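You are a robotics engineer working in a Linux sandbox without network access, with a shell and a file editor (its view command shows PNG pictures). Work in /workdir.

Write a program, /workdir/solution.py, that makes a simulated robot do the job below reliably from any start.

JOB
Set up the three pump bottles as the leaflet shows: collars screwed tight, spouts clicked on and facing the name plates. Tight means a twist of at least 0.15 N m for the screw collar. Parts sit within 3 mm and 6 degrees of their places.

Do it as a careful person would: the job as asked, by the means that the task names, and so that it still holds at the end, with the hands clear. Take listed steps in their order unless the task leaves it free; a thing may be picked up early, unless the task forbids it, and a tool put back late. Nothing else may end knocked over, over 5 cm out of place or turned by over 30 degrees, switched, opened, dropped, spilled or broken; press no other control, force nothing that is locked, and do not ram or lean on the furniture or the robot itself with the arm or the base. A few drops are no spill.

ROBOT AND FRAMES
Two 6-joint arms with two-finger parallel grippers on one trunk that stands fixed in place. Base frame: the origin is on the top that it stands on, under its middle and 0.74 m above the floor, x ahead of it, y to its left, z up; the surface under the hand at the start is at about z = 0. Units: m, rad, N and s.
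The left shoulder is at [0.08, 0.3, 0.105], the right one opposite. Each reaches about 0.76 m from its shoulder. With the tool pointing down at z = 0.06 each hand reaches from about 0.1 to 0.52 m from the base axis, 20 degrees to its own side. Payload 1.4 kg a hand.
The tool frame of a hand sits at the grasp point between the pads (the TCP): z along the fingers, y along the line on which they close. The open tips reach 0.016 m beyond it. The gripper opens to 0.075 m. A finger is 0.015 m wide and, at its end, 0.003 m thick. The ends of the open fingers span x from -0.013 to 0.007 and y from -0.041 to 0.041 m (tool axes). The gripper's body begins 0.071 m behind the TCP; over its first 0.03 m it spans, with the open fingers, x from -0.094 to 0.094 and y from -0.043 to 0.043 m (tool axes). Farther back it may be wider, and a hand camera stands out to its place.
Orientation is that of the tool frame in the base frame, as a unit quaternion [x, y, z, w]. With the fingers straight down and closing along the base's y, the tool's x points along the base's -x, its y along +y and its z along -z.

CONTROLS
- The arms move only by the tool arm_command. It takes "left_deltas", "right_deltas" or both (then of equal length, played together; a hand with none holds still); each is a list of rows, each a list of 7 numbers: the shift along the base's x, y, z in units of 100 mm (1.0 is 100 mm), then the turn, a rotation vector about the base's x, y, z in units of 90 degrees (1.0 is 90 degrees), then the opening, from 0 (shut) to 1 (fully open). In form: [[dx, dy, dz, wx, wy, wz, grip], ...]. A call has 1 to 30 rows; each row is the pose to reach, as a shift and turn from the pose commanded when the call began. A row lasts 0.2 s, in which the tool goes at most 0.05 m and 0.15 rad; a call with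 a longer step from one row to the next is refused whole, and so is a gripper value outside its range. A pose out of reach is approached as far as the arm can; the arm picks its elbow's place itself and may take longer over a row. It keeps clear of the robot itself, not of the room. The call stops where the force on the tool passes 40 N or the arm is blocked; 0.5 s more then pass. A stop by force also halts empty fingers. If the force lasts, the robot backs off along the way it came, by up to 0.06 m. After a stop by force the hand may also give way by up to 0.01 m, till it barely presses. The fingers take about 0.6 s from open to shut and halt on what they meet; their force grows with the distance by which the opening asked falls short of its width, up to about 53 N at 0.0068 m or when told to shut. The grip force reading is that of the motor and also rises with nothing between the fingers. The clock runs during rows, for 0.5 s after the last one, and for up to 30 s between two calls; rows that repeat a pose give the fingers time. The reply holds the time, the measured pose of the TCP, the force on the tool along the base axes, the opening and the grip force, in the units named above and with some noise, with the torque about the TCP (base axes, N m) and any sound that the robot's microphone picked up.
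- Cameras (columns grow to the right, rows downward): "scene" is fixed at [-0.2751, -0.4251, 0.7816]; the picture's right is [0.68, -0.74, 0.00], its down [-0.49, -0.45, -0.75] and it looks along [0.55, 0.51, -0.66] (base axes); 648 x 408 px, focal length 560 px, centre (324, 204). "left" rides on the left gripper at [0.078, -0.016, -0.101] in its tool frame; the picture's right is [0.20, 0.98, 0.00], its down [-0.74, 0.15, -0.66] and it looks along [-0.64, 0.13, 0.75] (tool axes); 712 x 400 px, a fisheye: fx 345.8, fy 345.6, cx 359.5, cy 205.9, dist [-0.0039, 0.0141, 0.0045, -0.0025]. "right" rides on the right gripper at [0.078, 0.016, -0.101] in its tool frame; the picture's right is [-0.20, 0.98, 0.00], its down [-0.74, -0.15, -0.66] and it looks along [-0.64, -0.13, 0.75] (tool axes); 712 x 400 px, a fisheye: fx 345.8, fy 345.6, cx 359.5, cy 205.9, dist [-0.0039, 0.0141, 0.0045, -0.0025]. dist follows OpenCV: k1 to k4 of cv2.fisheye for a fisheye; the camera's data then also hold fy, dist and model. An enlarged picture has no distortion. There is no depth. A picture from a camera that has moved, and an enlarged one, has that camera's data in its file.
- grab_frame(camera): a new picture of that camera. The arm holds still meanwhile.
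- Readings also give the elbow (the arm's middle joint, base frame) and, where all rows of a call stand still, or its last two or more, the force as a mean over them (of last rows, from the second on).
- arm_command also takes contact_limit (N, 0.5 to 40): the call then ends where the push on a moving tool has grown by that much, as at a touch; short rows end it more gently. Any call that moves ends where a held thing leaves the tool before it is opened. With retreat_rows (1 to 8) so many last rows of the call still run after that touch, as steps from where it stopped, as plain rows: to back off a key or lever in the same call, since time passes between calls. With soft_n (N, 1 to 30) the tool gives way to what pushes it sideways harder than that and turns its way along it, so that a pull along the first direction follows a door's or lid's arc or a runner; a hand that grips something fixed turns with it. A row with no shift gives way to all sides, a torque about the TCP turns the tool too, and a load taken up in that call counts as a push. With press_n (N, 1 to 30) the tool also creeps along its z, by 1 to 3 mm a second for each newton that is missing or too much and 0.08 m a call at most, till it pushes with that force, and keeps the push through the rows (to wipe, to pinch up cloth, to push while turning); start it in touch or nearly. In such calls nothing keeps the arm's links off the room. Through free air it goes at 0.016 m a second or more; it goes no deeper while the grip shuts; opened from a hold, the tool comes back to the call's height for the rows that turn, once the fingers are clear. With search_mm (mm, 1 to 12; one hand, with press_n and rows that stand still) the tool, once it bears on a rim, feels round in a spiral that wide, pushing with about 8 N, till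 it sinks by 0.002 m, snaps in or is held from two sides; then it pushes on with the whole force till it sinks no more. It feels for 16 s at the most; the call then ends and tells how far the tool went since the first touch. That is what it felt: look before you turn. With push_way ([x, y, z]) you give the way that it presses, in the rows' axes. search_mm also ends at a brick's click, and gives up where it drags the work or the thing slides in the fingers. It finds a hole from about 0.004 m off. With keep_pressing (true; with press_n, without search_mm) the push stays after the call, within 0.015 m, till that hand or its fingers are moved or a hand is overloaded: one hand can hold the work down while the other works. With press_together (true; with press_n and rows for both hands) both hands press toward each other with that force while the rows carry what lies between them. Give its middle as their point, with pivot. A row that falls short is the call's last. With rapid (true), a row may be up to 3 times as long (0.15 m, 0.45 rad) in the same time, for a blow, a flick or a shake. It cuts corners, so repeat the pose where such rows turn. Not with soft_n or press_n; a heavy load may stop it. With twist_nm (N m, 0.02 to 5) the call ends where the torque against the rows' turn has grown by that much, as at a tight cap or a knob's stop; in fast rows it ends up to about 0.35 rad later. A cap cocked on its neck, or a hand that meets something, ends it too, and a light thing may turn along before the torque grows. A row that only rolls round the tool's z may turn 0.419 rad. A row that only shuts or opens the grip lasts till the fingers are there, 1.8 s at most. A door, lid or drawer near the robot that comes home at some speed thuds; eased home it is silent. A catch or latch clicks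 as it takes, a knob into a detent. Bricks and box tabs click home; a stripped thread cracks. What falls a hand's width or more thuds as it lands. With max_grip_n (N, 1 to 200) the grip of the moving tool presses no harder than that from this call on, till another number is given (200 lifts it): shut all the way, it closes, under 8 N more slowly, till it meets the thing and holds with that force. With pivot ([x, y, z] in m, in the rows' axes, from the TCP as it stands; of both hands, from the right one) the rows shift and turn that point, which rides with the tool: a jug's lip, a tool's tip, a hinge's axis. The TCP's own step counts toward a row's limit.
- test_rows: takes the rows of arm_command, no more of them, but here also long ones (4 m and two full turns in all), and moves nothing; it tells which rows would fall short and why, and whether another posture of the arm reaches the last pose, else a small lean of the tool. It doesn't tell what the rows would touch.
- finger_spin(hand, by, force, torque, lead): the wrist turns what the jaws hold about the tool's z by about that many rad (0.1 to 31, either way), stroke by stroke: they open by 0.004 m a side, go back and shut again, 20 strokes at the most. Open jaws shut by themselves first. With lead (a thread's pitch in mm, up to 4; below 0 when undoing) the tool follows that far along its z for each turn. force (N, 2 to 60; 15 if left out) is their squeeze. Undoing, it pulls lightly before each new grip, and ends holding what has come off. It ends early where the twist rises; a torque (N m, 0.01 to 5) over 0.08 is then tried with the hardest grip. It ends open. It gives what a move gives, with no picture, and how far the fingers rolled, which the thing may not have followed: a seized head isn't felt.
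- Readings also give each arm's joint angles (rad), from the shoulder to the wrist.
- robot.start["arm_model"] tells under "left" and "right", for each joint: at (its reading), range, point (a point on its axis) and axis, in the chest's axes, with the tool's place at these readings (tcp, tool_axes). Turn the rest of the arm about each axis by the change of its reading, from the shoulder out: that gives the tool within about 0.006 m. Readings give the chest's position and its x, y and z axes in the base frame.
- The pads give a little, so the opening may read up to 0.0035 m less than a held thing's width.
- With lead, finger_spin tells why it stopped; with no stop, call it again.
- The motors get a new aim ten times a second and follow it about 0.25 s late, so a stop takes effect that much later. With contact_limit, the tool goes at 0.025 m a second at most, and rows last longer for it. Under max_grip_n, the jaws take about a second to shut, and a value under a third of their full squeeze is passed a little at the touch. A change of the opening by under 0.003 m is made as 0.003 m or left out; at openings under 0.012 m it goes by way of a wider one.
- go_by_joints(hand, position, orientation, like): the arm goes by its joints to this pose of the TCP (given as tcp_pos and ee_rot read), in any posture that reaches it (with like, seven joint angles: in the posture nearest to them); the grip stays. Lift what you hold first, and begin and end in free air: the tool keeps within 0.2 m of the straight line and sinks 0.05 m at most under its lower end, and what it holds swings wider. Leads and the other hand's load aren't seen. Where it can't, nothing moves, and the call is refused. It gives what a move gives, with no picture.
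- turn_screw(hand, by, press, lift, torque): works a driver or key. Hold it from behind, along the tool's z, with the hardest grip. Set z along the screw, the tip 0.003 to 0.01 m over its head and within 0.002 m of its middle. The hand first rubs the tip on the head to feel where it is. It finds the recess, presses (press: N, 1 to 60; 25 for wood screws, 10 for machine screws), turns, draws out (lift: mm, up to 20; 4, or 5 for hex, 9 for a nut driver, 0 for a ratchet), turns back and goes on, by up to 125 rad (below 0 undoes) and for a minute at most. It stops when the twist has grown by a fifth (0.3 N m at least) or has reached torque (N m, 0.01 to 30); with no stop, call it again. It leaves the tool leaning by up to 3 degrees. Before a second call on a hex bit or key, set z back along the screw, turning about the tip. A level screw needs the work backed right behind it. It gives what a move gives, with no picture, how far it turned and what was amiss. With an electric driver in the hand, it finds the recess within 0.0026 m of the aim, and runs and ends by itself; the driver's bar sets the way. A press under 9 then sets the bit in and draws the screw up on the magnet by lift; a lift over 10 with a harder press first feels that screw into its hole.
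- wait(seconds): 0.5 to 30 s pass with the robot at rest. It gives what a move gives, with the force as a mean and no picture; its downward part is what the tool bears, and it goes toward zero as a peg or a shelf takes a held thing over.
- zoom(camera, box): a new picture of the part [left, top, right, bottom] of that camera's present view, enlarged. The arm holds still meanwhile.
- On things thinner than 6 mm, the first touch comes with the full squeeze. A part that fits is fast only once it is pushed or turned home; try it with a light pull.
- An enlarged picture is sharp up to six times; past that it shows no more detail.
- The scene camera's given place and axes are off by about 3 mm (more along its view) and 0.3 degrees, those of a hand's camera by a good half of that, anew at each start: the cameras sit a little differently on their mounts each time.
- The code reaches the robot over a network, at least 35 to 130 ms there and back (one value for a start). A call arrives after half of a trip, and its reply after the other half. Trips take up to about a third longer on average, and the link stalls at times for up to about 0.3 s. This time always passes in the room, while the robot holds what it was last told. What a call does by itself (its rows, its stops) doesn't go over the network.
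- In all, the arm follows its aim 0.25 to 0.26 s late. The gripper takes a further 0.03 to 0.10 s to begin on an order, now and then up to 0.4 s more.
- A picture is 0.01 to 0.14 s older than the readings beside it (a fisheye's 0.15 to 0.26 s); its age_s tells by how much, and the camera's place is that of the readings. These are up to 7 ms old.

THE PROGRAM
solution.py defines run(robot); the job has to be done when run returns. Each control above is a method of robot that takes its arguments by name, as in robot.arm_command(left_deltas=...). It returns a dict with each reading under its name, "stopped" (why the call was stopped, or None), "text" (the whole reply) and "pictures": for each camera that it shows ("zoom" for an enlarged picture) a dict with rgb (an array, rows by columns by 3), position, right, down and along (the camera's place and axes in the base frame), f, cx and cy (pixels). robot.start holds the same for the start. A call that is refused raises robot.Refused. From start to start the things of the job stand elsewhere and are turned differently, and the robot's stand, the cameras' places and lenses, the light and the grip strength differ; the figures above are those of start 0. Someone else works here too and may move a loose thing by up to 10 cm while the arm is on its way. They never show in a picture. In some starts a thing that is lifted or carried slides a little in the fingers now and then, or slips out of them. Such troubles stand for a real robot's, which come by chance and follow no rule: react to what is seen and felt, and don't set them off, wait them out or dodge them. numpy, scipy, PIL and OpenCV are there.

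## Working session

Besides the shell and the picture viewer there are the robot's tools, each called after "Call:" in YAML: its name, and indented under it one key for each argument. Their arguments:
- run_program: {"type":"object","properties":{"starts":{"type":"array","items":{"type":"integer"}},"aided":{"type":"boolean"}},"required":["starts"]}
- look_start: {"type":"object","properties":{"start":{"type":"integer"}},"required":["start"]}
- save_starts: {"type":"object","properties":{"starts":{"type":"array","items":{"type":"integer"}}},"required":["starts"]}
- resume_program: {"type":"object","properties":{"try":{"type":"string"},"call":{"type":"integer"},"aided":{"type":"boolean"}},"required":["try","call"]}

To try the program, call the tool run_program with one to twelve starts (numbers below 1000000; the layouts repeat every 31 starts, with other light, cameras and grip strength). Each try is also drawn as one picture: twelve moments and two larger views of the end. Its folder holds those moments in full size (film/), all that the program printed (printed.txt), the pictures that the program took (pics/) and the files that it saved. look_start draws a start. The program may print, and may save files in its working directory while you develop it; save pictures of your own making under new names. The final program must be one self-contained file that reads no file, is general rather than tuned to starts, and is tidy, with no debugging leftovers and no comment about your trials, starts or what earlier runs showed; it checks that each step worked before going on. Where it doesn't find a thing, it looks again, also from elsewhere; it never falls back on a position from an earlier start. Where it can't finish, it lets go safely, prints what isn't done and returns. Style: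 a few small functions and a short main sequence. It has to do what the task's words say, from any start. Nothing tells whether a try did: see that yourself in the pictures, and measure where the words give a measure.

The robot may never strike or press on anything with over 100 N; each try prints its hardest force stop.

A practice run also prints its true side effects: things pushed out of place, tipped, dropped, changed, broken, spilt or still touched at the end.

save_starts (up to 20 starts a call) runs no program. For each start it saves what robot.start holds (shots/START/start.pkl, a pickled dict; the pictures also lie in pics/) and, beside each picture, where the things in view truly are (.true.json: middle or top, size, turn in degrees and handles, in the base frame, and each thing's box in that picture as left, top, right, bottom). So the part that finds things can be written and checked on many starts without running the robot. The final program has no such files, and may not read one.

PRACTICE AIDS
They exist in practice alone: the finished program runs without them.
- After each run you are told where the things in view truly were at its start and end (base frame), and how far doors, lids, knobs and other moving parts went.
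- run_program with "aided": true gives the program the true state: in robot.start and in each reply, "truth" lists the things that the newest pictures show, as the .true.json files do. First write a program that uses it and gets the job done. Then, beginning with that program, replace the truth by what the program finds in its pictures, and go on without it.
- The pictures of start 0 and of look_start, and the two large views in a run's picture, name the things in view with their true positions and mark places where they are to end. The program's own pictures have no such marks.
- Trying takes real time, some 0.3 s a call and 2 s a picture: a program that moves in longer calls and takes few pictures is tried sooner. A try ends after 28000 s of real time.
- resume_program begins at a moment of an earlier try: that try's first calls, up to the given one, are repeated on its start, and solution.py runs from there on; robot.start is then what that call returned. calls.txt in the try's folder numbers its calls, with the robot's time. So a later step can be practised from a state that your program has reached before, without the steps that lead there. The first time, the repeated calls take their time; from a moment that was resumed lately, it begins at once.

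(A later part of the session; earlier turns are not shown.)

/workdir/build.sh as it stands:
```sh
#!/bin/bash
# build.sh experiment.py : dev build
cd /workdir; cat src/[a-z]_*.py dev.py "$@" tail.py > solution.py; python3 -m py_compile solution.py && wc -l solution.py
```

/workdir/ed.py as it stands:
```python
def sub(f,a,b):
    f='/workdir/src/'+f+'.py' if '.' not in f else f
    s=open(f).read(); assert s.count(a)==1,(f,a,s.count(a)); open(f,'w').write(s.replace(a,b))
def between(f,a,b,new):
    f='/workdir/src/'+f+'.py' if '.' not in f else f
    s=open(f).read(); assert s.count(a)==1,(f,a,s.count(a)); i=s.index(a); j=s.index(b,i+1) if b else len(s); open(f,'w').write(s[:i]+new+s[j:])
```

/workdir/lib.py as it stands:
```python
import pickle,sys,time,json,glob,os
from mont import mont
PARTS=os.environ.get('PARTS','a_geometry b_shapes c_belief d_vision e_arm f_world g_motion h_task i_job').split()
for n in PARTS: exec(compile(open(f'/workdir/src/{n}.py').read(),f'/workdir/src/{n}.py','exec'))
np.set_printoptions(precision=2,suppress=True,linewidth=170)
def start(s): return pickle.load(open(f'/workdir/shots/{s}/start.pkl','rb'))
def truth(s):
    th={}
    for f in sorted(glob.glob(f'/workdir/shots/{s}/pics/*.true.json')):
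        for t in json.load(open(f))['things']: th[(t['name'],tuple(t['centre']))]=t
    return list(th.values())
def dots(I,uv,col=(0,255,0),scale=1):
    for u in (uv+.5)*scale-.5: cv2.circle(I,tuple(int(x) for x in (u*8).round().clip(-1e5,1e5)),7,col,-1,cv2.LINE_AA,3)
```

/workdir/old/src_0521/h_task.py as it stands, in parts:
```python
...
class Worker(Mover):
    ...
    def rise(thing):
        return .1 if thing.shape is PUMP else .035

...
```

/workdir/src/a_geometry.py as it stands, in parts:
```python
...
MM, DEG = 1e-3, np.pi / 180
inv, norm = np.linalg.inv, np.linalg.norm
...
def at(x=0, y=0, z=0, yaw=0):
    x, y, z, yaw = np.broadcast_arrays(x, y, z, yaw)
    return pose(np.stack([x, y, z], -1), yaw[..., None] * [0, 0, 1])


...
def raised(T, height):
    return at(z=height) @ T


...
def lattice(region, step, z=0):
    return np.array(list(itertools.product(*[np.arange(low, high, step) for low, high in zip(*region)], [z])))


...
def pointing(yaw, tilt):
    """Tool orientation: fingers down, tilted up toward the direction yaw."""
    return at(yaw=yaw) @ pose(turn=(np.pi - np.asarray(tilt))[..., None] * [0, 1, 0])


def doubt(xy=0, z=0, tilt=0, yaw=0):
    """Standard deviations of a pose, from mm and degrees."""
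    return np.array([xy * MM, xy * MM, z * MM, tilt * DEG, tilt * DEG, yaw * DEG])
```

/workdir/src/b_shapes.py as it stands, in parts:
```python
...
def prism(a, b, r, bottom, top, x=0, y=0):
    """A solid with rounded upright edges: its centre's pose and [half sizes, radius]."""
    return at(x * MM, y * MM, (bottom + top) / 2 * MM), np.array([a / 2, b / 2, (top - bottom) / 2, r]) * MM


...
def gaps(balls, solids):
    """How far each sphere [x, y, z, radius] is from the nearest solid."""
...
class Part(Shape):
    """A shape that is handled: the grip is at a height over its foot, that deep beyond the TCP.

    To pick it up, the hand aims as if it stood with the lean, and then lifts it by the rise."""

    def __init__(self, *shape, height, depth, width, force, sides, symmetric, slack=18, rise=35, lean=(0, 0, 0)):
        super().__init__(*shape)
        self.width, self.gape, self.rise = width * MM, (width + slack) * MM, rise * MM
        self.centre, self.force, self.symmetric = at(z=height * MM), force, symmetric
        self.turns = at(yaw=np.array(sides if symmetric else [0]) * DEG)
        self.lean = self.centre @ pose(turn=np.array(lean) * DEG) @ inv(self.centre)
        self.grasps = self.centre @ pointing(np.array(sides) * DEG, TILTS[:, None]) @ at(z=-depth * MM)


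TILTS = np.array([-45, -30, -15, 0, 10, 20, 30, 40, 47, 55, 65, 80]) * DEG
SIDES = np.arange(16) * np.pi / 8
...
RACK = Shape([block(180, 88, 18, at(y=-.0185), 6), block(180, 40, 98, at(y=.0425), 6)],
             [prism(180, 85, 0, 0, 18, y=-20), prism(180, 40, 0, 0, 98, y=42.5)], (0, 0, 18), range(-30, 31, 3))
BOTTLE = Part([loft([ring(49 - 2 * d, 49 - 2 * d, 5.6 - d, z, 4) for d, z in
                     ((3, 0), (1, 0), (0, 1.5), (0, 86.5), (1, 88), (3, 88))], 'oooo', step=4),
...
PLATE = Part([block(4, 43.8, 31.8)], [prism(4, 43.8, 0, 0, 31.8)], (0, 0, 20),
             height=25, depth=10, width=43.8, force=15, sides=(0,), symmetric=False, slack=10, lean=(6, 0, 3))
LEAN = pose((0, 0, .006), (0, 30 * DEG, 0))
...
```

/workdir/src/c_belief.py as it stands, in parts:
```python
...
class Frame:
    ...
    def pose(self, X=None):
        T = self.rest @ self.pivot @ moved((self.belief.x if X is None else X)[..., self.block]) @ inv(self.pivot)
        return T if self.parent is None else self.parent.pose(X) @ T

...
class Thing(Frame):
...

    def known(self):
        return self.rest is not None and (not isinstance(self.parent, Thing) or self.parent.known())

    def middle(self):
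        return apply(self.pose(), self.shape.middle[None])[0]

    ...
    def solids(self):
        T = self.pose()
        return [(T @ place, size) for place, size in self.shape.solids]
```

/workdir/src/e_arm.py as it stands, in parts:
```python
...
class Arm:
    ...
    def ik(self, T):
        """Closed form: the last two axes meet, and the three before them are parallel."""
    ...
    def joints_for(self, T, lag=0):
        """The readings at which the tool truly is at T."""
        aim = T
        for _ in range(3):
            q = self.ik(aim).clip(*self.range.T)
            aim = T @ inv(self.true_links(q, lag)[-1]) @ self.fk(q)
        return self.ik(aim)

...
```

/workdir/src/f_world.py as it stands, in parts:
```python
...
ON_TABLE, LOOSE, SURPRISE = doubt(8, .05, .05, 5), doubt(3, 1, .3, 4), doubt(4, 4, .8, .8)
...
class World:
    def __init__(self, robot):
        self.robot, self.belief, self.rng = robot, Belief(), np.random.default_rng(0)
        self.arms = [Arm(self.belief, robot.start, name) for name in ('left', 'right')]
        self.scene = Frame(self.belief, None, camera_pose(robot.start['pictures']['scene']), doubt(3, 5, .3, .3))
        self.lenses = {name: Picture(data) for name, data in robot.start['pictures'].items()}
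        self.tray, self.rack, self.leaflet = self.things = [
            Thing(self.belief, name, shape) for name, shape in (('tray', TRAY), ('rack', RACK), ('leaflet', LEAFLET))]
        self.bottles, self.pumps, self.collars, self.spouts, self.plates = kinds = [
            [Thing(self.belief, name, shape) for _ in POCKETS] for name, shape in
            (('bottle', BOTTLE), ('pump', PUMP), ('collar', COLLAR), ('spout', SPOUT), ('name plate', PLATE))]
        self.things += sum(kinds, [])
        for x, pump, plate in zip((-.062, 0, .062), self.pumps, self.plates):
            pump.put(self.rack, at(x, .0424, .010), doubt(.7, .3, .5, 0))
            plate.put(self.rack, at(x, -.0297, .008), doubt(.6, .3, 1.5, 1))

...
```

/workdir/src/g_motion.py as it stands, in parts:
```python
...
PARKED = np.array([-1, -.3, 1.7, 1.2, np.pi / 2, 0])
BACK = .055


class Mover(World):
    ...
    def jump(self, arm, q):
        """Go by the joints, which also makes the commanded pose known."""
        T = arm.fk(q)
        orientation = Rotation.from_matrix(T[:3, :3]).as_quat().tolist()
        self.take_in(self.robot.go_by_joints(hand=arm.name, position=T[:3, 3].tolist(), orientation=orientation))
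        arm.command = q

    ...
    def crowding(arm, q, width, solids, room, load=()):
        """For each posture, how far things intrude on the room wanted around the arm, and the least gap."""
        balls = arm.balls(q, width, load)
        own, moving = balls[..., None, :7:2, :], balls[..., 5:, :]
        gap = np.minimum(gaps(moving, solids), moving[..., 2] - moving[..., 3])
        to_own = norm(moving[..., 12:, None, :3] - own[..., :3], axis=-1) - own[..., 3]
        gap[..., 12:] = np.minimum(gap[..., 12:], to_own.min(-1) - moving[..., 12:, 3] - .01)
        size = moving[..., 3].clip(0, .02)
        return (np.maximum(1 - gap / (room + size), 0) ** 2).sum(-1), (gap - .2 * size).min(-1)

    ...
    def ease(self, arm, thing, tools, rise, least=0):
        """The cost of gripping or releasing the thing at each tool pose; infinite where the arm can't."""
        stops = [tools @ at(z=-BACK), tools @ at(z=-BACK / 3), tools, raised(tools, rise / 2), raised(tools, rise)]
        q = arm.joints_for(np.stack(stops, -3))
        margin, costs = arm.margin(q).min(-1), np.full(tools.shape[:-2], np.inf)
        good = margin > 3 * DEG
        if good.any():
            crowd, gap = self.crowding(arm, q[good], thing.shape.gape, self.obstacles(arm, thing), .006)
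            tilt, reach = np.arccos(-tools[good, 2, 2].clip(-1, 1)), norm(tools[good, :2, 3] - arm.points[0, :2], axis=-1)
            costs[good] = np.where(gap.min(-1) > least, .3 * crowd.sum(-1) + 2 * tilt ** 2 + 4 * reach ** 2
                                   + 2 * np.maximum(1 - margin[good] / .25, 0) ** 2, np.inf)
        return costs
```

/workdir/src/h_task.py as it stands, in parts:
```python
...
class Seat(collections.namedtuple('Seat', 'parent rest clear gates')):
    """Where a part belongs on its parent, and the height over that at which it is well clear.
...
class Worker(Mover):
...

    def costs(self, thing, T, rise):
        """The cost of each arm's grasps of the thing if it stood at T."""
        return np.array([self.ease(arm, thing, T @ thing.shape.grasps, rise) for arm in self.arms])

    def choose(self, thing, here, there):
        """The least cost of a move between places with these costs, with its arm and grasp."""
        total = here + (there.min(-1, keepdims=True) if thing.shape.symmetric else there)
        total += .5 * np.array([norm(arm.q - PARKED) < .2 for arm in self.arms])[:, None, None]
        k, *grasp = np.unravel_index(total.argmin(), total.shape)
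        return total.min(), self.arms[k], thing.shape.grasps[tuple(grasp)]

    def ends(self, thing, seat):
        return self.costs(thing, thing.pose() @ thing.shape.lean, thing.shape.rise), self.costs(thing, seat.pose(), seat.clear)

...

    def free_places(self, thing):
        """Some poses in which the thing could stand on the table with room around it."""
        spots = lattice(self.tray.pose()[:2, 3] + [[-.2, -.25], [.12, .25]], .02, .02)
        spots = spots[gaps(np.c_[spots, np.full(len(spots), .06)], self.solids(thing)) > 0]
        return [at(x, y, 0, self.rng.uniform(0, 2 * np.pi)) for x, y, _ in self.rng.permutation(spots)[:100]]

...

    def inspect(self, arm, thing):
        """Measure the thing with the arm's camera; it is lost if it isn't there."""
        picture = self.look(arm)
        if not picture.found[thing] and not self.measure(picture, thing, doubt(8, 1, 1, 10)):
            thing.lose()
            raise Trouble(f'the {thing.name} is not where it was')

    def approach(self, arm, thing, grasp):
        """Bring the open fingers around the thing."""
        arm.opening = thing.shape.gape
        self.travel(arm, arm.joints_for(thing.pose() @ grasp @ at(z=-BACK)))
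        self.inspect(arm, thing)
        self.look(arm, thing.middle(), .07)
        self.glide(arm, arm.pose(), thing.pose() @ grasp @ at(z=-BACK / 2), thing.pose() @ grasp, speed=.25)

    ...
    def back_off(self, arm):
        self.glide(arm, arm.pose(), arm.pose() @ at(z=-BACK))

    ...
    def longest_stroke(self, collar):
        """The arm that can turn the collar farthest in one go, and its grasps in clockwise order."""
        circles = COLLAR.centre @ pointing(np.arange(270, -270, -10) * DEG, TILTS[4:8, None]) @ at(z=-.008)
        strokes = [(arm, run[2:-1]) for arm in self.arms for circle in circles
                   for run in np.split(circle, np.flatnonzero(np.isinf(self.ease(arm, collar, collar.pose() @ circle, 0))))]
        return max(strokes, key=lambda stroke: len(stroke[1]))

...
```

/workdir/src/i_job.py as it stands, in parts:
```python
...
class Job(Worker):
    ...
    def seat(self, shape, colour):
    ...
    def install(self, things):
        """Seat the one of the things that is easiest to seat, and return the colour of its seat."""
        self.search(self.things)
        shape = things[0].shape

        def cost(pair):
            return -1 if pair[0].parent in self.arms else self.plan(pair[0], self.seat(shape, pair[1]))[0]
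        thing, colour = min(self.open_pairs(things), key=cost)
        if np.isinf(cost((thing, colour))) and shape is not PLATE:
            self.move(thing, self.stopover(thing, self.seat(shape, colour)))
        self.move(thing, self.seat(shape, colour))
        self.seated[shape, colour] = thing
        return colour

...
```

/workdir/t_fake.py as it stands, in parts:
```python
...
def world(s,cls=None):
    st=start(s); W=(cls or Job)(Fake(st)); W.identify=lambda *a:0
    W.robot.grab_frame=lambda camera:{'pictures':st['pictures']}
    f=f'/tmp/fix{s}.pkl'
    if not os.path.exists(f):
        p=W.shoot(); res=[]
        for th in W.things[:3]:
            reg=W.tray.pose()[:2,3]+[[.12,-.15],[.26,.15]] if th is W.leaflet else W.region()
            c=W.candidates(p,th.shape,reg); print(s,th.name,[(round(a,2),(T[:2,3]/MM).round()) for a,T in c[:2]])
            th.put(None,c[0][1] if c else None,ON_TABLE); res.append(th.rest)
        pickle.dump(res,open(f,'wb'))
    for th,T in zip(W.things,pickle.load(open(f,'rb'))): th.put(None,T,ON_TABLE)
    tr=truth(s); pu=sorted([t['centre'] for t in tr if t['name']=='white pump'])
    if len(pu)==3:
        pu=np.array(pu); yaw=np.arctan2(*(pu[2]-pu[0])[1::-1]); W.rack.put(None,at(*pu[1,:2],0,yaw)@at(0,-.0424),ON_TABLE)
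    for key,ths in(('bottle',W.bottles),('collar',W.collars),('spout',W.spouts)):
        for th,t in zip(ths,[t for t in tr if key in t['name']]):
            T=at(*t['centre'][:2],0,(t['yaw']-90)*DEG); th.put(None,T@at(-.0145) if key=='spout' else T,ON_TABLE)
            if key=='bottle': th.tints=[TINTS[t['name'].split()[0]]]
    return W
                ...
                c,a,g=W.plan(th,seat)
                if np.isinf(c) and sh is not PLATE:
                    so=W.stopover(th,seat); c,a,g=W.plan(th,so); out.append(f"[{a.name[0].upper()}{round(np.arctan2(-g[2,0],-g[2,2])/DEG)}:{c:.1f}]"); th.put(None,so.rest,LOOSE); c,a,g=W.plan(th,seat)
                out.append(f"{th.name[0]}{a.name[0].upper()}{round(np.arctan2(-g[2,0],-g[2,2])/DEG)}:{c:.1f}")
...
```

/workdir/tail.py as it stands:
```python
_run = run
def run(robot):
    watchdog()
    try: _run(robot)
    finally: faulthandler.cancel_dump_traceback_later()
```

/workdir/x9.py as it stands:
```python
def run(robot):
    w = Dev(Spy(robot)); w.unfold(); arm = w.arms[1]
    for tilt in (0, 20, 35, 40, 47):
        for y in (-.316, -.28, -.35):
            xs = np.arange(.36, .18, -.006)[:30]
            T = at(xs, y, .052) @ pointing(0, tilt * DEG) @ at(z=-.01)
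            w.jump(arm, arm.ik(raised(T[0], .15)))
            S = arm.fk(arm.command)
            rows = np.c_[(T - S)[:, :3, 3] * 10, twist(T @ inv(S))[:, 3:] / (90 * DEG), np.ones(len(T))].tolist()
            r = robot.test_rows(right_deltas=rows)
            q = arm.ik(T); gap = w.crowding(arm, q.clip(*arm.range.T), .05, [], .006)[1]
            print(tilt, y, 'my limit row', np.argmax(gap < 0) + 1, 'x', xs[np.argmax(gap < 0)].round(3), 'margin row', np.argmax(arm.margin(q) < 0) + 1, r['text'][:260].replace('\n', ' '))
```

Call:
run_program:
  starts: [7]
  aided: true

```text
start 7: the program crashed; ended at 3 s after 2 calls; force stops 0; side effects: none; picture: runs/020_start7/film.png
truly, at the start (base frame, m): blue square bottle middle [0.175, -0.174, 0.052], turned 12.0 degrees; white pump middle [0.42, 0.214, 0.072], turned 93.0 degrees; blue name plate middle [0.361, 0.139, 0.024], turned -87.0 degrees; cream square bottle middle [0.451, -0.023, 0.052], turned 163.0 degrees; white pump middle [0.358, 0.211, 0.072], turned 93.0 degrees; cream name plate middle [0.299, 0.136, 0.024], turned -87.0 degrees; red square bottle middle [0.289, -0.33, 0.052], turned 94.0 degrees; white pump middle [0.296, 0.208, 0.072], turned 93.0 degrees; red name plate middle [0.423, 0.142, 0.024], turned -87.0 degrees; screw collar middle [0.131, -0.015, 0.008], turned 103.0 degrees; pump spout middle [0.158, 0.184, 0.011], turned 120.0 degrees; screw collar middle [0.127, 0.062, 0.008], turned -85.0 degrees; pump spout middle [0.235, -0.08, 0.011], turned 124.0 degrees; screw collar middle [0.487, 0.118, 0.008], turned -75.0 degrees; pump spout middle [0.352, -0.238, 0.011], turned 23.0 degrees; medium hair roller middle [0.363, 0.311, 0.031], turned 90.0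 degrees
truly, at the end (base frame, m): blue square bottle middle [0.175, -0.174, 0.052], turned 12.0 degrees; white pump middle [0.42, 0.214, 0.072], turned 93.0 degrees; blue name plate middle [0.361, 0.139, 0.024], turned -87.0 degrees; cream square bottle middle [0.451, -0.023, 0.052], turned 163.0 degrees; white pump middle [0.358, 0.211, 0.072], turned 93.0 degrees; cream name plate middle [0.299, 0.136, 0.024], turned -87.0 degrees; red square bottle middle [0.289, -0.33, 0.052], turned 94.0 degrees; white pump middle [0.296, 0.208, 0.072], turned 93.0 degrees; red name plate middle [0.423, 0.142, 0.024], turned -87.0 degrees; screw collar middle [0.131, -0.015, 0.008], turned 103.0 degrees; pump spout middle [0.158, 0.184, 0.011], turned 120.0 degrees; screw collar middle [0.127, 0.062, 0.008], turned -85.0 degrees; pump spout middle [0.235, -0.08, 0.011], turned 124.0 degrees; screw collar middle [0.487, 0.118, 0.008], turned -75.0 degrees; pump spout middle [0.352, -0.238, 0.011], turned 23.0 degrees; medium hair roller middle [0.363, 0.311, 0.031], turned 90.0 degrees
Traceback (most recent call last):
  File "solution.py", line 1424, in run
    try: _run(robot)
         ~~~~^^^^^^^
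  File "solution.py", line 1415, in run
    w.jump(arm, arm.ik(raised(T[0], .15)))
    ~~~~~~^^^^^^^^^^^^^^^^^^^^^^^^^^^^^^^^
  File "solution.py", line 855, in jump
    self.take_in(self.robot.go_by_joints(hand=arm.name, position=T[:3, 3].tolist(), orientation=orientation))
                 ~~~~~~~~~~~~~~~~~~~~~~~^^^^^^^^^^^^^^^^^^^^^^^^^^^^^^^^^^^^^^^^^^^^^^^^^^^^^^^^^^^^^^^^^^^^
  File "solution.py", line 1353, in call
    watchdog(1500 if s.first else 300); s.first = False; s.n += 1; r = getattr(s.r, name)(**k); watchdog(); s.t = r.get('time', s.t)
                                                                       ~~~~~~~~~~~~~~~~~~^^^^^
Refused: it found no way there; nothing moved
```

```bash
cd /workdir && python3 - <<'EOF'
from ed import *
sub('x9.py', "            w.jump(arm, arm.ik(raised(T[0], .15)))\n", "")
sub('x9.py', "arm = w.arms[1]\n", "arm = w.arms[1]; w.jump(arm, arm.ik(at(.4, -.3, .2) @ pointing(0, 40 * DEG)))\n")
EOF
./build.sh x9.py
```

```text
1424 solution.py
```

Call:
run_program:
  starts: [7]
  aided: true

```text
start 7: the program ran to its end; ended at 5 s after 17 calls; force stops 0; side effects: none; picture: runs/021_start7/film.png
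truly, at the start (base frame, m): blue square bottle middle [0.175, -0.174, 0.052], turned 12.0 degrees; white pump middle [0.42, 0.214, 0.072], turned 93.0 degrees; blue name plate middle [0.361, 0.139, 0.024], turned -87.0 degrees; cream square bottle middle [0.451, -0.023, 0.052], turned 163.0 degrees; white pump middle [0.358, 0.211, 0.072], turned 93.0 degrees; cream name plate middle [0.299, 0.136, 0.024], turned -87.0 degrees; red square bottle middle [0.289, -0.33, 0.052], turned 94.0 degrees; white pump middle [0.296, 0.208, 0.072], turned 93.0 degrees; red name plate middle [0.423, 0.142, 0.024], turned -87.0 degrees; screw collar middle [0.131, -0.015, 0.008], turned 103.0 degrees; pump spout middle [0.158, 0.184, 0.011], turned 120.0 degrees; screw collar middle [0.127, 0.062, 0.008], turned -85.0 degrees; pump spout middle [0.235, -0.08, 0.011], turned 124.0 degrees; screw collar middle [0.487, 0.118, 0.008], turned -75.0 degrees; pump spout middle [0.352, -0.238, 0.011], turned 23.0 degrees; medium hair roller middle [0.363, 0.311, 0.031], turned 90.0 degrees
truly, at the end (base frame, m): blue square bottle middle [0.175, -0.174, 0.052], turned 12.0 degrees; white pump middle [0.42, 0.214, 0.072], turned 93.0 degrees; blue name plate middle [0.361, 0.139, 0.024], turned -87.0 degrees; cream square bottle middle [0.451, -0.023, 0.052], turned 163.0 degrees; white pump middle [0.358, 0.211, 0.072], turned 93.0 degrees; cream name plate middle [0.299, 0.136, 0.024], turned -87.0 degrees; red square bottle middle [0.289, -0.33, 0.052], turned 94.0 degrees; white pump middle [0.296, 0.208, 0.072], turned 93.0 degrees; red name plate middle [0.423, 0.142, 0.024], turned -87.0 degrees; screw collar middle [0.131, -0.015, 0.008], turned 103.0 degrees; pump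 spout middle [0.158, 0.184, 0.011], turned 120.0 degrees; screw collar middle [0.127, 0.062, 0.008], turned -85.0 degrees; pump spout middle [0.235, -0.08, 0.011], turned 124.0 degrees; screw collar middle [0.487, 0.118, 0.008], turned -75.0 degrees; pump spout middle [0.352, -0.238, 0.011], turned 23.0 degrees; medium hair roller middle [0.363, 0.311, 0.031], turned 90.0 degrees
5: the arm would meet the robot's body; short by 0.007 m and 0.0 rad; no clear posture reaches the last pose from here)
35 -0.28 my limit row 14 x 0.282 margin row 1 right hand would fall short: row 16, 17, 18, 19, 20, 21, 22, 23, 24, 25, 26, 27, 28, 29, 30 (row 16: the arm would meet the robot's body; short by 0.004 m and 0.0 rad; no clear posture reaches the last pose from here; it does with the tool turned by [-0.436, 0
35 -0.35 my limit row 13 x 0.288 margin row 1 right hand would fall short: row 16, 17, 18, 19, 20, 21, 22, 23, 24, 25, 26, 27, 28, 29, 30 (row 16: the arm would meet the robot's body; short by 0.007 m and 0.0 rad; no clear posture reaches the last pose from here; it does with the tool turned by [0.297, 0.
40 -0.316 my limit row 12 x 0.294 margin row 1 right hand would fall short: row 15, 16, 17, 18, 19, 20, 21, 22, 23, 24, 25, 26, 27, 28, 29, 30 (row 15: the arm would meet the robot's body; short by 0.008 m and 0.0 rad; no clear posture reaches the last pose from here)
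40 -0.28 my limit row 13 x 0.288 margin row 1 right hand would fall short: row 15, 16, 17, 18, 19, 20, 21, 22, 23, 24, 25, 26, 27, 28, 29, 30 (row 15: the arm would meet the robot's body; short by 0.003 m and 0.0 rad; no clear posture reaches the last pose from here; it does with the tool turned by [-0.40
40 -0.35 my limit row 13 x 0.288 margin row 1 right hand would fall short: row 16, 17, 18, 19, 20, 21, 22, 23, 24, 25, 26, 27, 28, 29, 30 (row 16: the arm would meet the robot's body; short by 0.008 m and 0.0 rad; no clear posture reaches the last pose from here; it does with the tool turned by [0.279, 0.
47 -0.316 my limit row 12 x 0.294 margin row 1 right hand would fall short: row 15, 16, 17, 18, 19, 20, 21, 22, 23, 24, 25, 26, 27, 28, 29, 30 (row 15: the arm would meet the robot's body; short by 0.008 m and 0.0 rad; no clear posture reaches the last pose from here)
47 -0.28 my limit row 14 x 0.282 margin row 1 right hand would fall short: row 16, 17, 18, 19, 20, 21, 22, 23, 24, 25, 26, 27, 28, 29, 30 (row 16: the arm would meet the robot's body; short by 0.007 m and 0.0 rad; no clear posture reaches the last pose from here; it does with the tool turned by [-0.244, 0
47 -0.35 my limit row 13 x 0.288 margin row 1 right hand would fall short: row 16, 17, 18, 19, 20, 21, 22, 23, 24, 25, 26, 27, 28, 29, 30 (row 16: the arm would meet the robot's body; short by 0.009 m and 0.0 rad; no clear posture reaches the last pose from here; it does with the tool turned by [0.244, 0.
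```

```bash
cd /workdir && cat > /tmp/e.py <<'EOF'
from ed import *
sub('b_shapes', "30, 40, 47, 55, 65, 80]) * DEG", "30, 36, 42, 50, 60, 75]) * DEG")
sub('b_shapes', "height=25, depth=10, width=43.8", "height=27, depth=10, width=43.8")
sub('b_shapes', "prism(180, 40, 0, 0, 98, y=42.5)", "prism(180, 36, 0, 0, 98, y=44.5)")
sub('b_shapes', "slack=18, rise=35,", "slack=18, rise=45,")
sub('b_shapes', "To pick it up, the hand aims as if it stood with the lean, and then lifts it by the rise.", "The hand comes down on it, and lifts it, by the rise.  It aims as if the part stood with the lean.")
sub('g_motion', "BACK = .055\n", "BACK = .045\n")
sub('g_motion', "- moving[..., 12:, 3] - .01)", "- moving[..., 12:, 3])")
sub('g_motion', """        stops = [tools @ at(z=-BACK), tools @ at(z=-BACK / 3), tools, raised(tools, rise / 2), raised(tools, rise)]
        q = arm.joints_for(np.stack(stops, -3))
""", """        q = arm.joints_for(raised(tools[..., None, :, :], np.array([0, .2, .5, 1]) * max(rise, BACK)))
""")
sub('b_shapes', "The hand comes down on it, and lifts it, by the rise.  It aims as if the part stood with the lean.", "The hand aims as if the part stood with the lean, and lifts it by the rise.")
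sub('h_task', "arm.joints_for(thing.pose() @ grasp @ at(z=-BACK)))", "arm.joints_for(raised(thing.pose() @ grasp, BACK)))")
sub('h_task', "thing.pose() @ grasp @ at(z=-BACK / 2), thing.pose() @ grasp, speed=.25)", "raised(thing.pose() @ grasp, .7 * BACK), thing.pose() @ grasp, speed=.25)")
sub('h_task', "arm.pose(), arm.pose() @ at(z=-BACK))", "arm.pose(), raised(arm.pose(), BACK))")
sub('h_task', "TILTS[4:8, None]", "TILTS[4:9, None]")
between('h_task', "    def free_places(self, thing):", "    def inspect(", '''    def spare_seats(self, thing):
        """Some free places where the thing could stand: a plate in the rack, the rest on the table."""
        if thing.shape is PLATE:
            seats = [Seat(self.rack, slot, .025, [(.01, .006, .001)]) for slot in RACK_SLOTS]
            return [seat for seat in seats if all(norm(plate.middle() - seat.pose()[:3, 3]) > .04 for plate in self.plates if plate is not thing)]
        spots = lattice(self.tray.pose()[:2, 3] + [[-.2, -.25], [.12, .25]], .02, .02)
        spots = self.rng.permutation(spots[gaps(np.c_[spots, np.full(len(spots), .06)], self.solids(thing)) > 0])
        return [Seat(None, at(x, y, 0, self.rng.uniform(0, 2 * np.pi)), .02, []) for x, y, _ in spots[:100]]

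    def stopover(self, thing, seat):
        """A place where the thing can be taken up anew, in a way that suits the seat."""
        here, there = self.ends(thing, seat)

        def cost(spare):
            put, taken = self.costs(thing, spare.pose()), self.costs(thing, spare.pose() @ thing.shape.lean)
            return self.choose(thing, here, put)[0] + self.choose(thing, taken, there)[0]
        return min(self.spare_seats(thing), key=cost)

''')
sub('h_task', "def costs(self, thing, T, rise):", "def costs(self, thing, T, rise=0):")
sub('b_shapes', "BOTTLE = Part(", "RACK_HOLES, RACK_SLOTS = at([-.062, 0, .062], .0424, .01), at([-.062, 0, .062], -.0297, .008)\nBOTTLE = Part(")
between('f_world', "        for x, pump, plate in zip(", "    def known(self):", """        for pump, hole, plate, slot in zip(self.pumps, RACK_HOLES, self.plates, RACK_SLOTS):
            pump.put(self.rack, hole, doubt(.7, .3, .5, 0))
            plate.put(self.rack, slot, doubt(.6, .3, 1.5, 1))

""")
sub('i_job', " and shape is not PLATE:", ":")
sub('t_fake.py', " and sh is not PLATE:", ":")
sub('t_fake.py', "th.put(None,so.rest,LOOSE)", "th.put(so.parent,so.rest,LOOSE)")
sub('t_fake.py', "    tr=truth(s);", "    if s==13: W.tray.put(None,at(.339,-.352),ON_TABLE); W.leaflet.rest=at(.52,-.352)\n    tr=truth(s);")
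EOF
python3 /tmp/e.py; grep -h "caddy" runs/*start13/printed.txt | head -3
(timeout 560 python3 t_fake.py 0 1 2 3 4 5 6 7 8 9 > /tmp/a.txt 2>&1 &  timeout 560 python3 t_fake.py 10 11 12 13 14 15 16 17 18 19 > /tmp/b.txt 2>&1; wait); cat /tmp/a.txt /tmp/b.txt
```

```text
0 bL10:1.3 bR20:2.0 bR20:2.5 pL30:2.3 pL30:2.5 pL30:2.8 cL20:2.0 (l13) cL20:3.0 (l13) ? (r13) sL30:2.8 sL-30:3.4 [R0:0.9] sR20:2.2 nL42:3.6 nL42:4.1 [L10:2.8] nL42:3.7 25s
1 bR10:1.7 bR20:2.1 bR20:2.4 pL30:2.6 pL30:3.0 pL42:4.3 cR20:1.9 (r13) cL20:1.9 (l13) [L10:2.7] cR20:2.0 (r13) sR20:1.9 sR30:2.4 sR30:3.1 nL42:3.9 nL42:4.1 nL42:4.6 40s
2 bR10:1.4 bR20:1.9 bR10:2.0 pL30:2.6 pL30:3.0 pL42:4.4 cR20:2.0 (r14) cL20:2.1 (l13) cL20:3.3 (r13) sR20:2.5 sL-30:3.1 sL42:4.7 nL42:4.0 nL42:4.0 nL42:4.6 11s
3 bR0:1.1 bR10:1.7 bR10:1.7 pR30:3.1 pL36:3.6 pL42:4.6 cR20:1.9 (r14) cR20:2.1 (r13) cR20:3.0 (r13) sR20:1.4 sR20:1.6 sL30:3.3 nR42:4.3 nR42:4.4 nR42:5.4 12s
4 bR10:1.4 bR10:1.6 bR20:2.0 pL30:2.6 pL30:3.1 pL42:4.3 cR20:1.9 (r13) cL20:1.9 (l13) cR30:3.5 (r13) sR20:1.9 sR20:3.4 [R10:1.4] sR30:2.5 nL42:3.9 nL42:3.9 nL42:4.5 26s
5 bR10:1.5 bR10:1.7 bR20:2.3 pL36:3.4 pL42:4.4 pR60:6.8 cR20:1.9 (r14) cR20:2.1 (r13) cR20:2.6 (r13) sR20:1.7 sR20:2.0 sL36:4.8 nR42:4.1 nL42:4.4 nR42:4.4 12s
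6 bL10:1.6 bR20:2.1 bL20:2.6 pL30:2.3 pL30:2.5 pL30:2.9 cL20:2.0 (l13) cL-15:2.5 (l13) cL20:3.3 (r12) sL20:1.9 sR30:3.0 [R0:1.2] sL20:2.2 nL42:3.6 nL42:4.1 [L10:2.8] nL42:3.7 28s
7 bR10:1.3 bR20:1.9 bR20:2.5 pL30:2.5 pL30:2.9 pL42:4.3 cR20:2.0 (r13) cL20:2.1 (l13) cL20:3.3 (r13) sR20:2.2 sL30:4.2 [L0:0.7] sL30:2.5 nL42:3.9 nL42:4.0 nL42:4.5 27s
8 bR20:2.1 bL10:2.2 bL20:2.4 pL30:2.5 pL30:2.7 pL30:3.1 cL20:1.8 (l13) cL20:2.0 (l13) cL20:2.3 (l12) sL20:2.0 sR30:2.9 [R0:1.2] sL20:2.1 nL42:4.3 nL42:4.5 nR60:9.4 28s
9 bR10:1.2 bR10:1.4 bR20:2.2 pL30:2.3 pL30:2.6 pL30:3.0 cL20:1.8 (l13) cL20:2.0 (l13) cR20:2.9 (r14) sR20:1.7 [L0:1.3] sL20:1.5 [L-15:1.9] sL20:2.1 nL42:3.6 nL42:3.8 nL42:4.1 45s
10 bR0:1.3 bR10:1.3 bR10:2.2 pL30:2.7 pL36:3.5 pR50:5.4 cR20:1.9 (r14) cR20:2.2 (r14) cL20:2.4 (l12) sR20:1.6 sR30:2.6 sR30:3.0 nL42:4.0 nL42:4.1 nR42:4.3 12s
11 bR0:1.1 bR10:1.3 bR10:1.8 pL36:3.5 pR42:4.3 pL42:4.6 cR20:2.0 (r14) cR20:2.2 (r13) cR20:2.6 (r13) sR20:2.5 [R0:0.7] sR20:1.9 [R10:1.5] sR20:1.6 nR42:4.4 nR42:4.4 nR42:4.4 40s
12 bR10:1.3 bR10:1.6 bR20:2.0 pL30:2.3 pL30:2.5 pL30:2.8 cL20:2.0 (l13) cL20:2.6 (l13) cR-30:3.8 (r14) sL20:2.1 sR20:2.2 [R0:0.8] sR30:2.3 nL42:3.5 nL42:3.6 nL42:4.0 27s
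13 bR10:1.7 bR10:1.7 bR20:2.2 pR30:2.4 pR30:2.6 pR30:2.8 cR10:1.7 (r14) cR20:1.7 (r15) cR20:2.3 (r14) sR20:1.6 sR20:1.9 [R0:0.7] sR20:1.5 nR42:3.5 nR42:3.7 nR42:3.9 22s
14 bL10:1.3 bR10:1.9 bR20:2.0 pL30:2.3 pL30:2.6 pL30:2.9 cL20:1.9 (l13) cR20:2.1 (r12) cL20:2.6 (l13) sL20:2.0 sR20:2.6 sR30:3.1 nL42:3.6 nL42:3.7 nL42:4.1 11s
15 bL10:1.7 bR10:1.9 bR20:2.5 pL30:2.3 pL30:2.6 pL30:2.9 cL20:2.3 (l13) cL20:2.8 (l13) cL-30:3.7 (r12) sL20:1.7 sL20:2.6 sL36:3.6 nL42:3.6 nL42:3.7 nL42:4.1 10s
16 bR20:2.3 bR20:2.7 bL30:3.2 pL30:2.4 pL30:2.7 pL30:3.0 cL20:1.9 (l13) cL20:2.1 (l13) cR-30:4.0 (r12) sL20:2.1 sL20:2.6 sR20:4.1 nL42:3.6 nL42:3.8 nL42:4.2 11s
17 bL10:1.4 bR20:2.3 bR20:2.6 pL30:2.5 pL30:2.7 pL30:3.1 cL20:1.8 (l13) cR20:2.1 (r12) cL20:2.6 (l13) sR30:2.7 sR36:3.8 [L10:1.6] sL20:1.6 nL42:3.7 nL42:3.8 nL42:4.2 28s
18 bR10:1.8 bR20:2.0 bR20:2.3 pL30:2.7 pL30:3.1 pL42:4.5 cR20:1.8 (r13) cL20:2.1 (l13) cL20:2.9 (r13) sR20:1.9 sL20:2.2 sL36:3.6 nL42:4.0 nL42:4.1 nL42:4.7 12s
19 bR10:1.4 bR20:2.3 bL20:2.4 pL30:2.6 pL30:3.1 pL42:4.4 cL20:2.0 (l13) cR20:2.0 (r13) cR20:2.4 (r13) sR20:2.1 sR20:2.7 [R0:0.8] sR30:2.5 nL42:4.0 nL42:4.0 nL42:4.6 27s
```

```bash
cd /workdir && ls -la . src && wc -l src/* && cat build.sh && cat tail.py && cat dev.py
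```

```text
.:
total 428
drwxr-xr-x  9 agent agent  4096 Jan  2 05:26 .
drwxr-xr-x 22 root  root   4096 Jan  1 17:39 ..
drwxr-xr-x  2 agent agent  4096 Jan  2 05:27 __pycache__
-rw-r--r--  1 agent agent 95479 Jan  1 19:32 arm1.pkl
-rw-r--r--  1 agent agent 37046 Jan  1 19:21 ba.pkl
-rw-r--r--  1 agent agent  1382 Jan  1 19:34 base1.py
-rwxr-xr-x  1 agent agent   171 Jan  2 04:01 build.sh
-rw-r--r--  1 agent agent  5006 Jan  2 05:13 dev.py
-rw-r--r--  1 agent agent   386 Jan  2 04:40 ed.py
-rw-r--r--  1 agent agent  2838 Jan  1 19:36 fing.py
-rw-r--r--  1 agent agent  2000 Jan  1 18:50 kin.py
-rw-r--r--  1 agent agent   774 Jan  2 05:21 lib.py
-rw-r--r--  1 agent agent   815 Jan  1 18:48 mont.py
drwxr-xr-x  3 agent agent  4096 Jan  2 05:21 old
drwxr-xr-x  2 agent agent  4096 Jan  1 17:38 pics
drwxr-xr-x 30 agent agent  4096 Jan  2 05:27 runs
drwxr-xr-x 22 agent agent  4096 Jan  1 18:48 shots
-rw-r--r--  1 agent agent 74295 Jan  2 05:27 solution.py
drwxr-xr-x  2 agent agent  4096 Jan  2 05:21 src
drwxr-xr-x  3 agent agent  4096 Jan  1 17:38 start0
-rw-r--r--  1 agent agent   384 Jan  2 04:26 t_big.py
-rw-r--r--  1 agent agent  2705 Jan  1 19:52 t_cal.py
-rw-r--r--  1 agent agent  1043 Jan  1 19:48 t_col.py
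-rw-r--r--  1 agent agent  1147 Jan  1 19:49 t_env.py
-rw-r--r--  1 agent agent   862 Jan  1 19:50 t_env2.py
-rw-r--r--  1 agent agent  1853 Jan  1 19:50 t_env3.py
-rw-r--r--  1 agent agent  3624 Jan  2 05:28 t_fake.py
-rw-r--r--  1 agent agent   574 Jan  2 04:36 t_fr.py
-rw-r--r--  1 agent agent   540 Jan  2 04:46 t_fr2.py
-rw-r--r--  1 agent agent  1414 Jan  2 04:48 t_hold.py
-rw-r--r--  1 agent agent   891 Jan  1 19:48 t_ik.py
-rw-r--r--  1 agent agent   896 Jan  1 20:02 t_k.py
-rw-r--r--  1 agent agent   572 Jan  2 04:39 t_k2.py
-rw-r--r--  1 agent agent  1268 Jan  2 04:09 t_model.py
-rw-r--r--  1 agent agent  2252 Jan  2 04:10 t_model2.py
-rw-r--r--  1 agent agent   911 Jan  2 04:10 t_model3.py
-rw-r--r--  1 agent agent   369 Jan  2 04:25 t_model4.py
-rw-r--r--  1 agent agent  1450 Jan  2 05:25 t_plate.py
-rw-r--r--  1 agent agent  1661 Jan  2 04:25 t_prof.py
-rw-r--r--  1 agent agent  1009 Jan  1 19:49 t_scan.py
-rw-r--r--  1 agent agent   924 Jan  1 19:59 t_top.py
-rw-r--r--  1 agent agent   355 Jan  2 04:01 t_x2.py
-rw-r--r--  1 agent agent  1529 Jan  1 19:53 t_zoom.py
-rw-r--r--  1 agent agent   119 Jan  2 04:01 tail.py
-rw-r--r--  1 agent agent  8966 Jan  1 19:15 vis0.py
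-rw-r--r--  1 agent agent  1137 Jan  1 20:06 x1.py
-rw-r--r--  1 agent agent  1966 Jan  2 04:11 x2.py
-rw-r--r--  1 agent agent  1586 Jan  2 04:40 x3.py
-rw-r--r--  1 agent agent   621 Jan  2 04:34 x4.py
-rw-r--r--  1 agent agent  1210 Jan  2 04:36 x5.py
-rw-r--r--  1 agent agent  1085 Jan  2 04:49 x6.py
-rw-r--r--  1 agent agent  1996 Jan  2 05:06 x7.py
-rw-r--r--  1 agent agent  1644 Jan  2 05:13 x8.py
-rw-r--r--  1 agent agent   805 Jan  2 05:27 x9.py

src:
total 96
drwxr-xr-x 2 agent agent  4096 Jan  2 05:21 .
drwxr-xr-x 9 agent agent  4096 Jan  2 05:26 ..
-rw-r--r-- 1 agent agent  2796 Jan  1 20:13 a_geometry.py
-rw-r--r-- 1 agent agent  9687 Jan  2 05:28 b_shapes.py
-rw-r--r-- 1 agent agent  3601 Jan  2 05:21 c_belief.py
-rw-r--r-- 1 agent agent  9329 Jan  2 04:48 d_vision.py
-rw-r--r-- 1 agent agent  8359 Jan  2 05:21 e_arm.py
-rw-r--r-- 1 agent agent  9454 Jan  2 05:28 f_world.py
-rw-r--r-- 1 agent agent  9994 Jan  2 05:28 g_motion.py
-rw-r--r-- 1 agent agent 12359 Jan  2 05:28 h_task.py
-rw-r--r-- 1 agent agent  3086 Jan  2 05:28 i_job.py
   87 src/a_geometry.py
  165 src/b_shapes.py
   96 src/c_belief.py
  177 src/d_vision.py
  147 src/e_arm.py
  164 src/f_world.py
  179 src/g_motion.py
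  255 src/h_task.py
   72 src/i_job.py
 1342 total
#!/bin/bash
# build.sh experiment.py : dev build
cd /workdir; cat src/[a-z]_*.py dev.py "$@" tail.py > solution.py; python3 -m py_compile solution.py && wc -l solution.py
_run = run
def run(robot):
    watchdog()
    try: _run(robot)
    finally: faulthandler.cancel_dump_traceback_later()
# ---- dev harness
import pickle, time, traceback, os, faulthandler, sys
T_BEGIN = time.time()
def watchdog(seconds=150):
    sys.stdout.flush(); faulthandler.dump_traceback_later(seconds, exit=True, file=sys.__stderr__)
    if time.time() - T_BEGIN > 3600: raise SystemExit('dev time limit')
np.set_printoptions(precision=2, suppress=True, linewidth=200)
U6 = np.array([MM] * 3 + [DEG] * 3)
class Spy:
    first = True
    def __init__(s, robot): s.r, s.start, s.Refused, s.n, s.truth, s.t = robot, robot.start, robot.Refused, 0, [], 0
    def __getattr__(s, name):
        def call(**k):
            watchdog(1500 if s.first else 300); s.first = False; s.n += 1; r = getattr(s.r, name)(**k); watchdog(); s.t = r.get('time', s.t)
            if r.get('pictures') and 'truth' in r: s.truth = r['truth']
            extra = [l for l in r['text'].split('\n') if not l.startswith(('time', 'left_', 'right_', 'chest', 'left joints allow', 'right joints allow'))]
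            if extra and name not in ('zoom', 'grab_frame'): print(f'   [{s.n} {name}]', ' | '.join(extra)[:400])
            return r
        return call
class Dev(Worker):
    notes = []
    def say(s, *a):
        print(f'{s.robot.n:4d} {s.robot.t:6.1f}', *[x / U6 if isinstance(x, np.ndarray) and x.shape == (6,) else x for x in a])
    def note(s, picture, thing, T, J, slack, fit):
        if fit: s.notes.append((thing, fit, slack.any()))
    def look(s, arm=None, point=None, radius=.05):
        s.notes.clear(); T0 = arm.pose() if arm else None
        p = super().look(arm, point, radius)
        print(f'{s.robot.n:4d}   look', arm.name[0] if arm else 's', 'w' if point is None else 'z', (twist(inv(T0) @ arm.pose()) / U6).round(1) if arm else '',
              ' '.join(f"{t.name[:2]}{f.agreement*100:.0f}{'' if p.found.get(t) else '?' if p.found.get(t) is None else '!'}" for t, f, _ in s.notes))
        s.overlay(p); return p
    def overlay(s, p):
        I = p.data['rgb'][..., ::-1].copy()
        for th in (p.arm.fingers if p.arm else []) + s.known():
            T = inv(p.pose()) @ th.pose()
            if not p.inside(apply(T, th.shape.edges[::7, :3])).any(): continue
            s.block_view(p, th); E, _ = p.visible(th.shape, T, 150)
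            for u in (p.outline(E, T)[0] if len(E) else []): cv2.circle(I, tuple(int(x) for x in (u * 8).round()), 6, (0, 255, 0), -1, cv2.LINE_AA, 3)
        cv2.imwrite(f'o{s.robot.n:04d}.jpg', I)
    def identify(s, arm, point):
        n = len(s.lost()); before = s.lost(); super().identify(arm, point)
        s.say('identify', (point / MM).round(), [t.name for t in before if t.rest is not None])
    def plan(s, thing, seat):
        t = time.process_time(); r = super().plan(thing, seat); g = r[1]
        s.say('plan', thing.name, (thing.pose()[:3, 3] / MM).round(), r[0].name, 'tilt', round(np.arctan2(-g[2, 0], -g[2, 2]) / DEG), 'cost', round(r[2], 2), f'{time.process_time()-t:.1f}s'); return r
    def compare(s, names=''):
        for t in s.robot.truth:
            c = np.array(t['centre'])
            th = min(s.known(), key=lambda th: norm(th.pose()[:2, 3] - c[:2]) + .05 * (th.name.split()[-1] not in t['name']))
            if th.name.split()[-1] in t['name'] and names in t['name'] and (c[2] > .03 or names not in ('spout', 'collar')): print('      true', t['name'], (c / MM).round(), t['foot_top_z'], 'yaw', t['yaw'], 'tilt', t['tilt'], '| est', twist(th.pose()) / U6)
    def save(s, name):
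        r, s.robot = s.robot, None; frames = [None] + s.things + s.arms
        st = dict(grasp=getattr(s, 'grasp', None), start=r.start, x=s.belief.x, P=s.belief.P, white={k: l.white for k, l in s.lenses.items()},
                  things=[(next(i for i, f in enumerate(frames) if f is t.parent), t.rest, t.tints) for t in s.things],
                  arms=[(a.q, a.command, None, a.opening, a.width, a.read_pose, next(i for i, f in enumerate(frames) if f is a.held), [f.rest for f in a.fingers]) for a in s.arms])
        s.robot = r; pickle.dump(st, open(f'ck_{name}.pkl', 'wb')); s.say('CHECKPOINT', name)
    @classmethod
    def load(cls, robot, path, n=0):
        st = pickle.load(open(path, 'rb')); spy = Spy(robot); spy.start = st['start']; spy.n = n; s = cls(spy); frames = [None] + s.things + s.arms
        s.belief.x, s.belief.P = st['x'], st['P']
        for k, w in st['white'].items(): s.lenses[k].white = w
        for t, (i, rest, tints) in zip(s.things, st['things']): t.parent, t.rest, t.tints = frames[i], rest, tints
        for a, (a.q, a.command, _, a.opening, a.width, a.read_pose, i, fr) in zip(s.arms, st['arms']):
            a.held = frames[i]
            for f, r in zip(a.fingers, fr): f.rest = r
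        s.grasp = st.get('grasp', np.eye(4)); return s
    def felt(s, arm):
        r = s.reply; w = np.r_[r.get(arm.name + '_mean force', r[arm.name + '_ft_force']), r[arm.name + '_ft_torque']]
        return f"lag {(arm.command - arm.q) / DEG} F {w[:3].round()} T {w[3:]} width {arm.width / MM:.1f} grip {r[arm.name + '_gripper_force']}"
```

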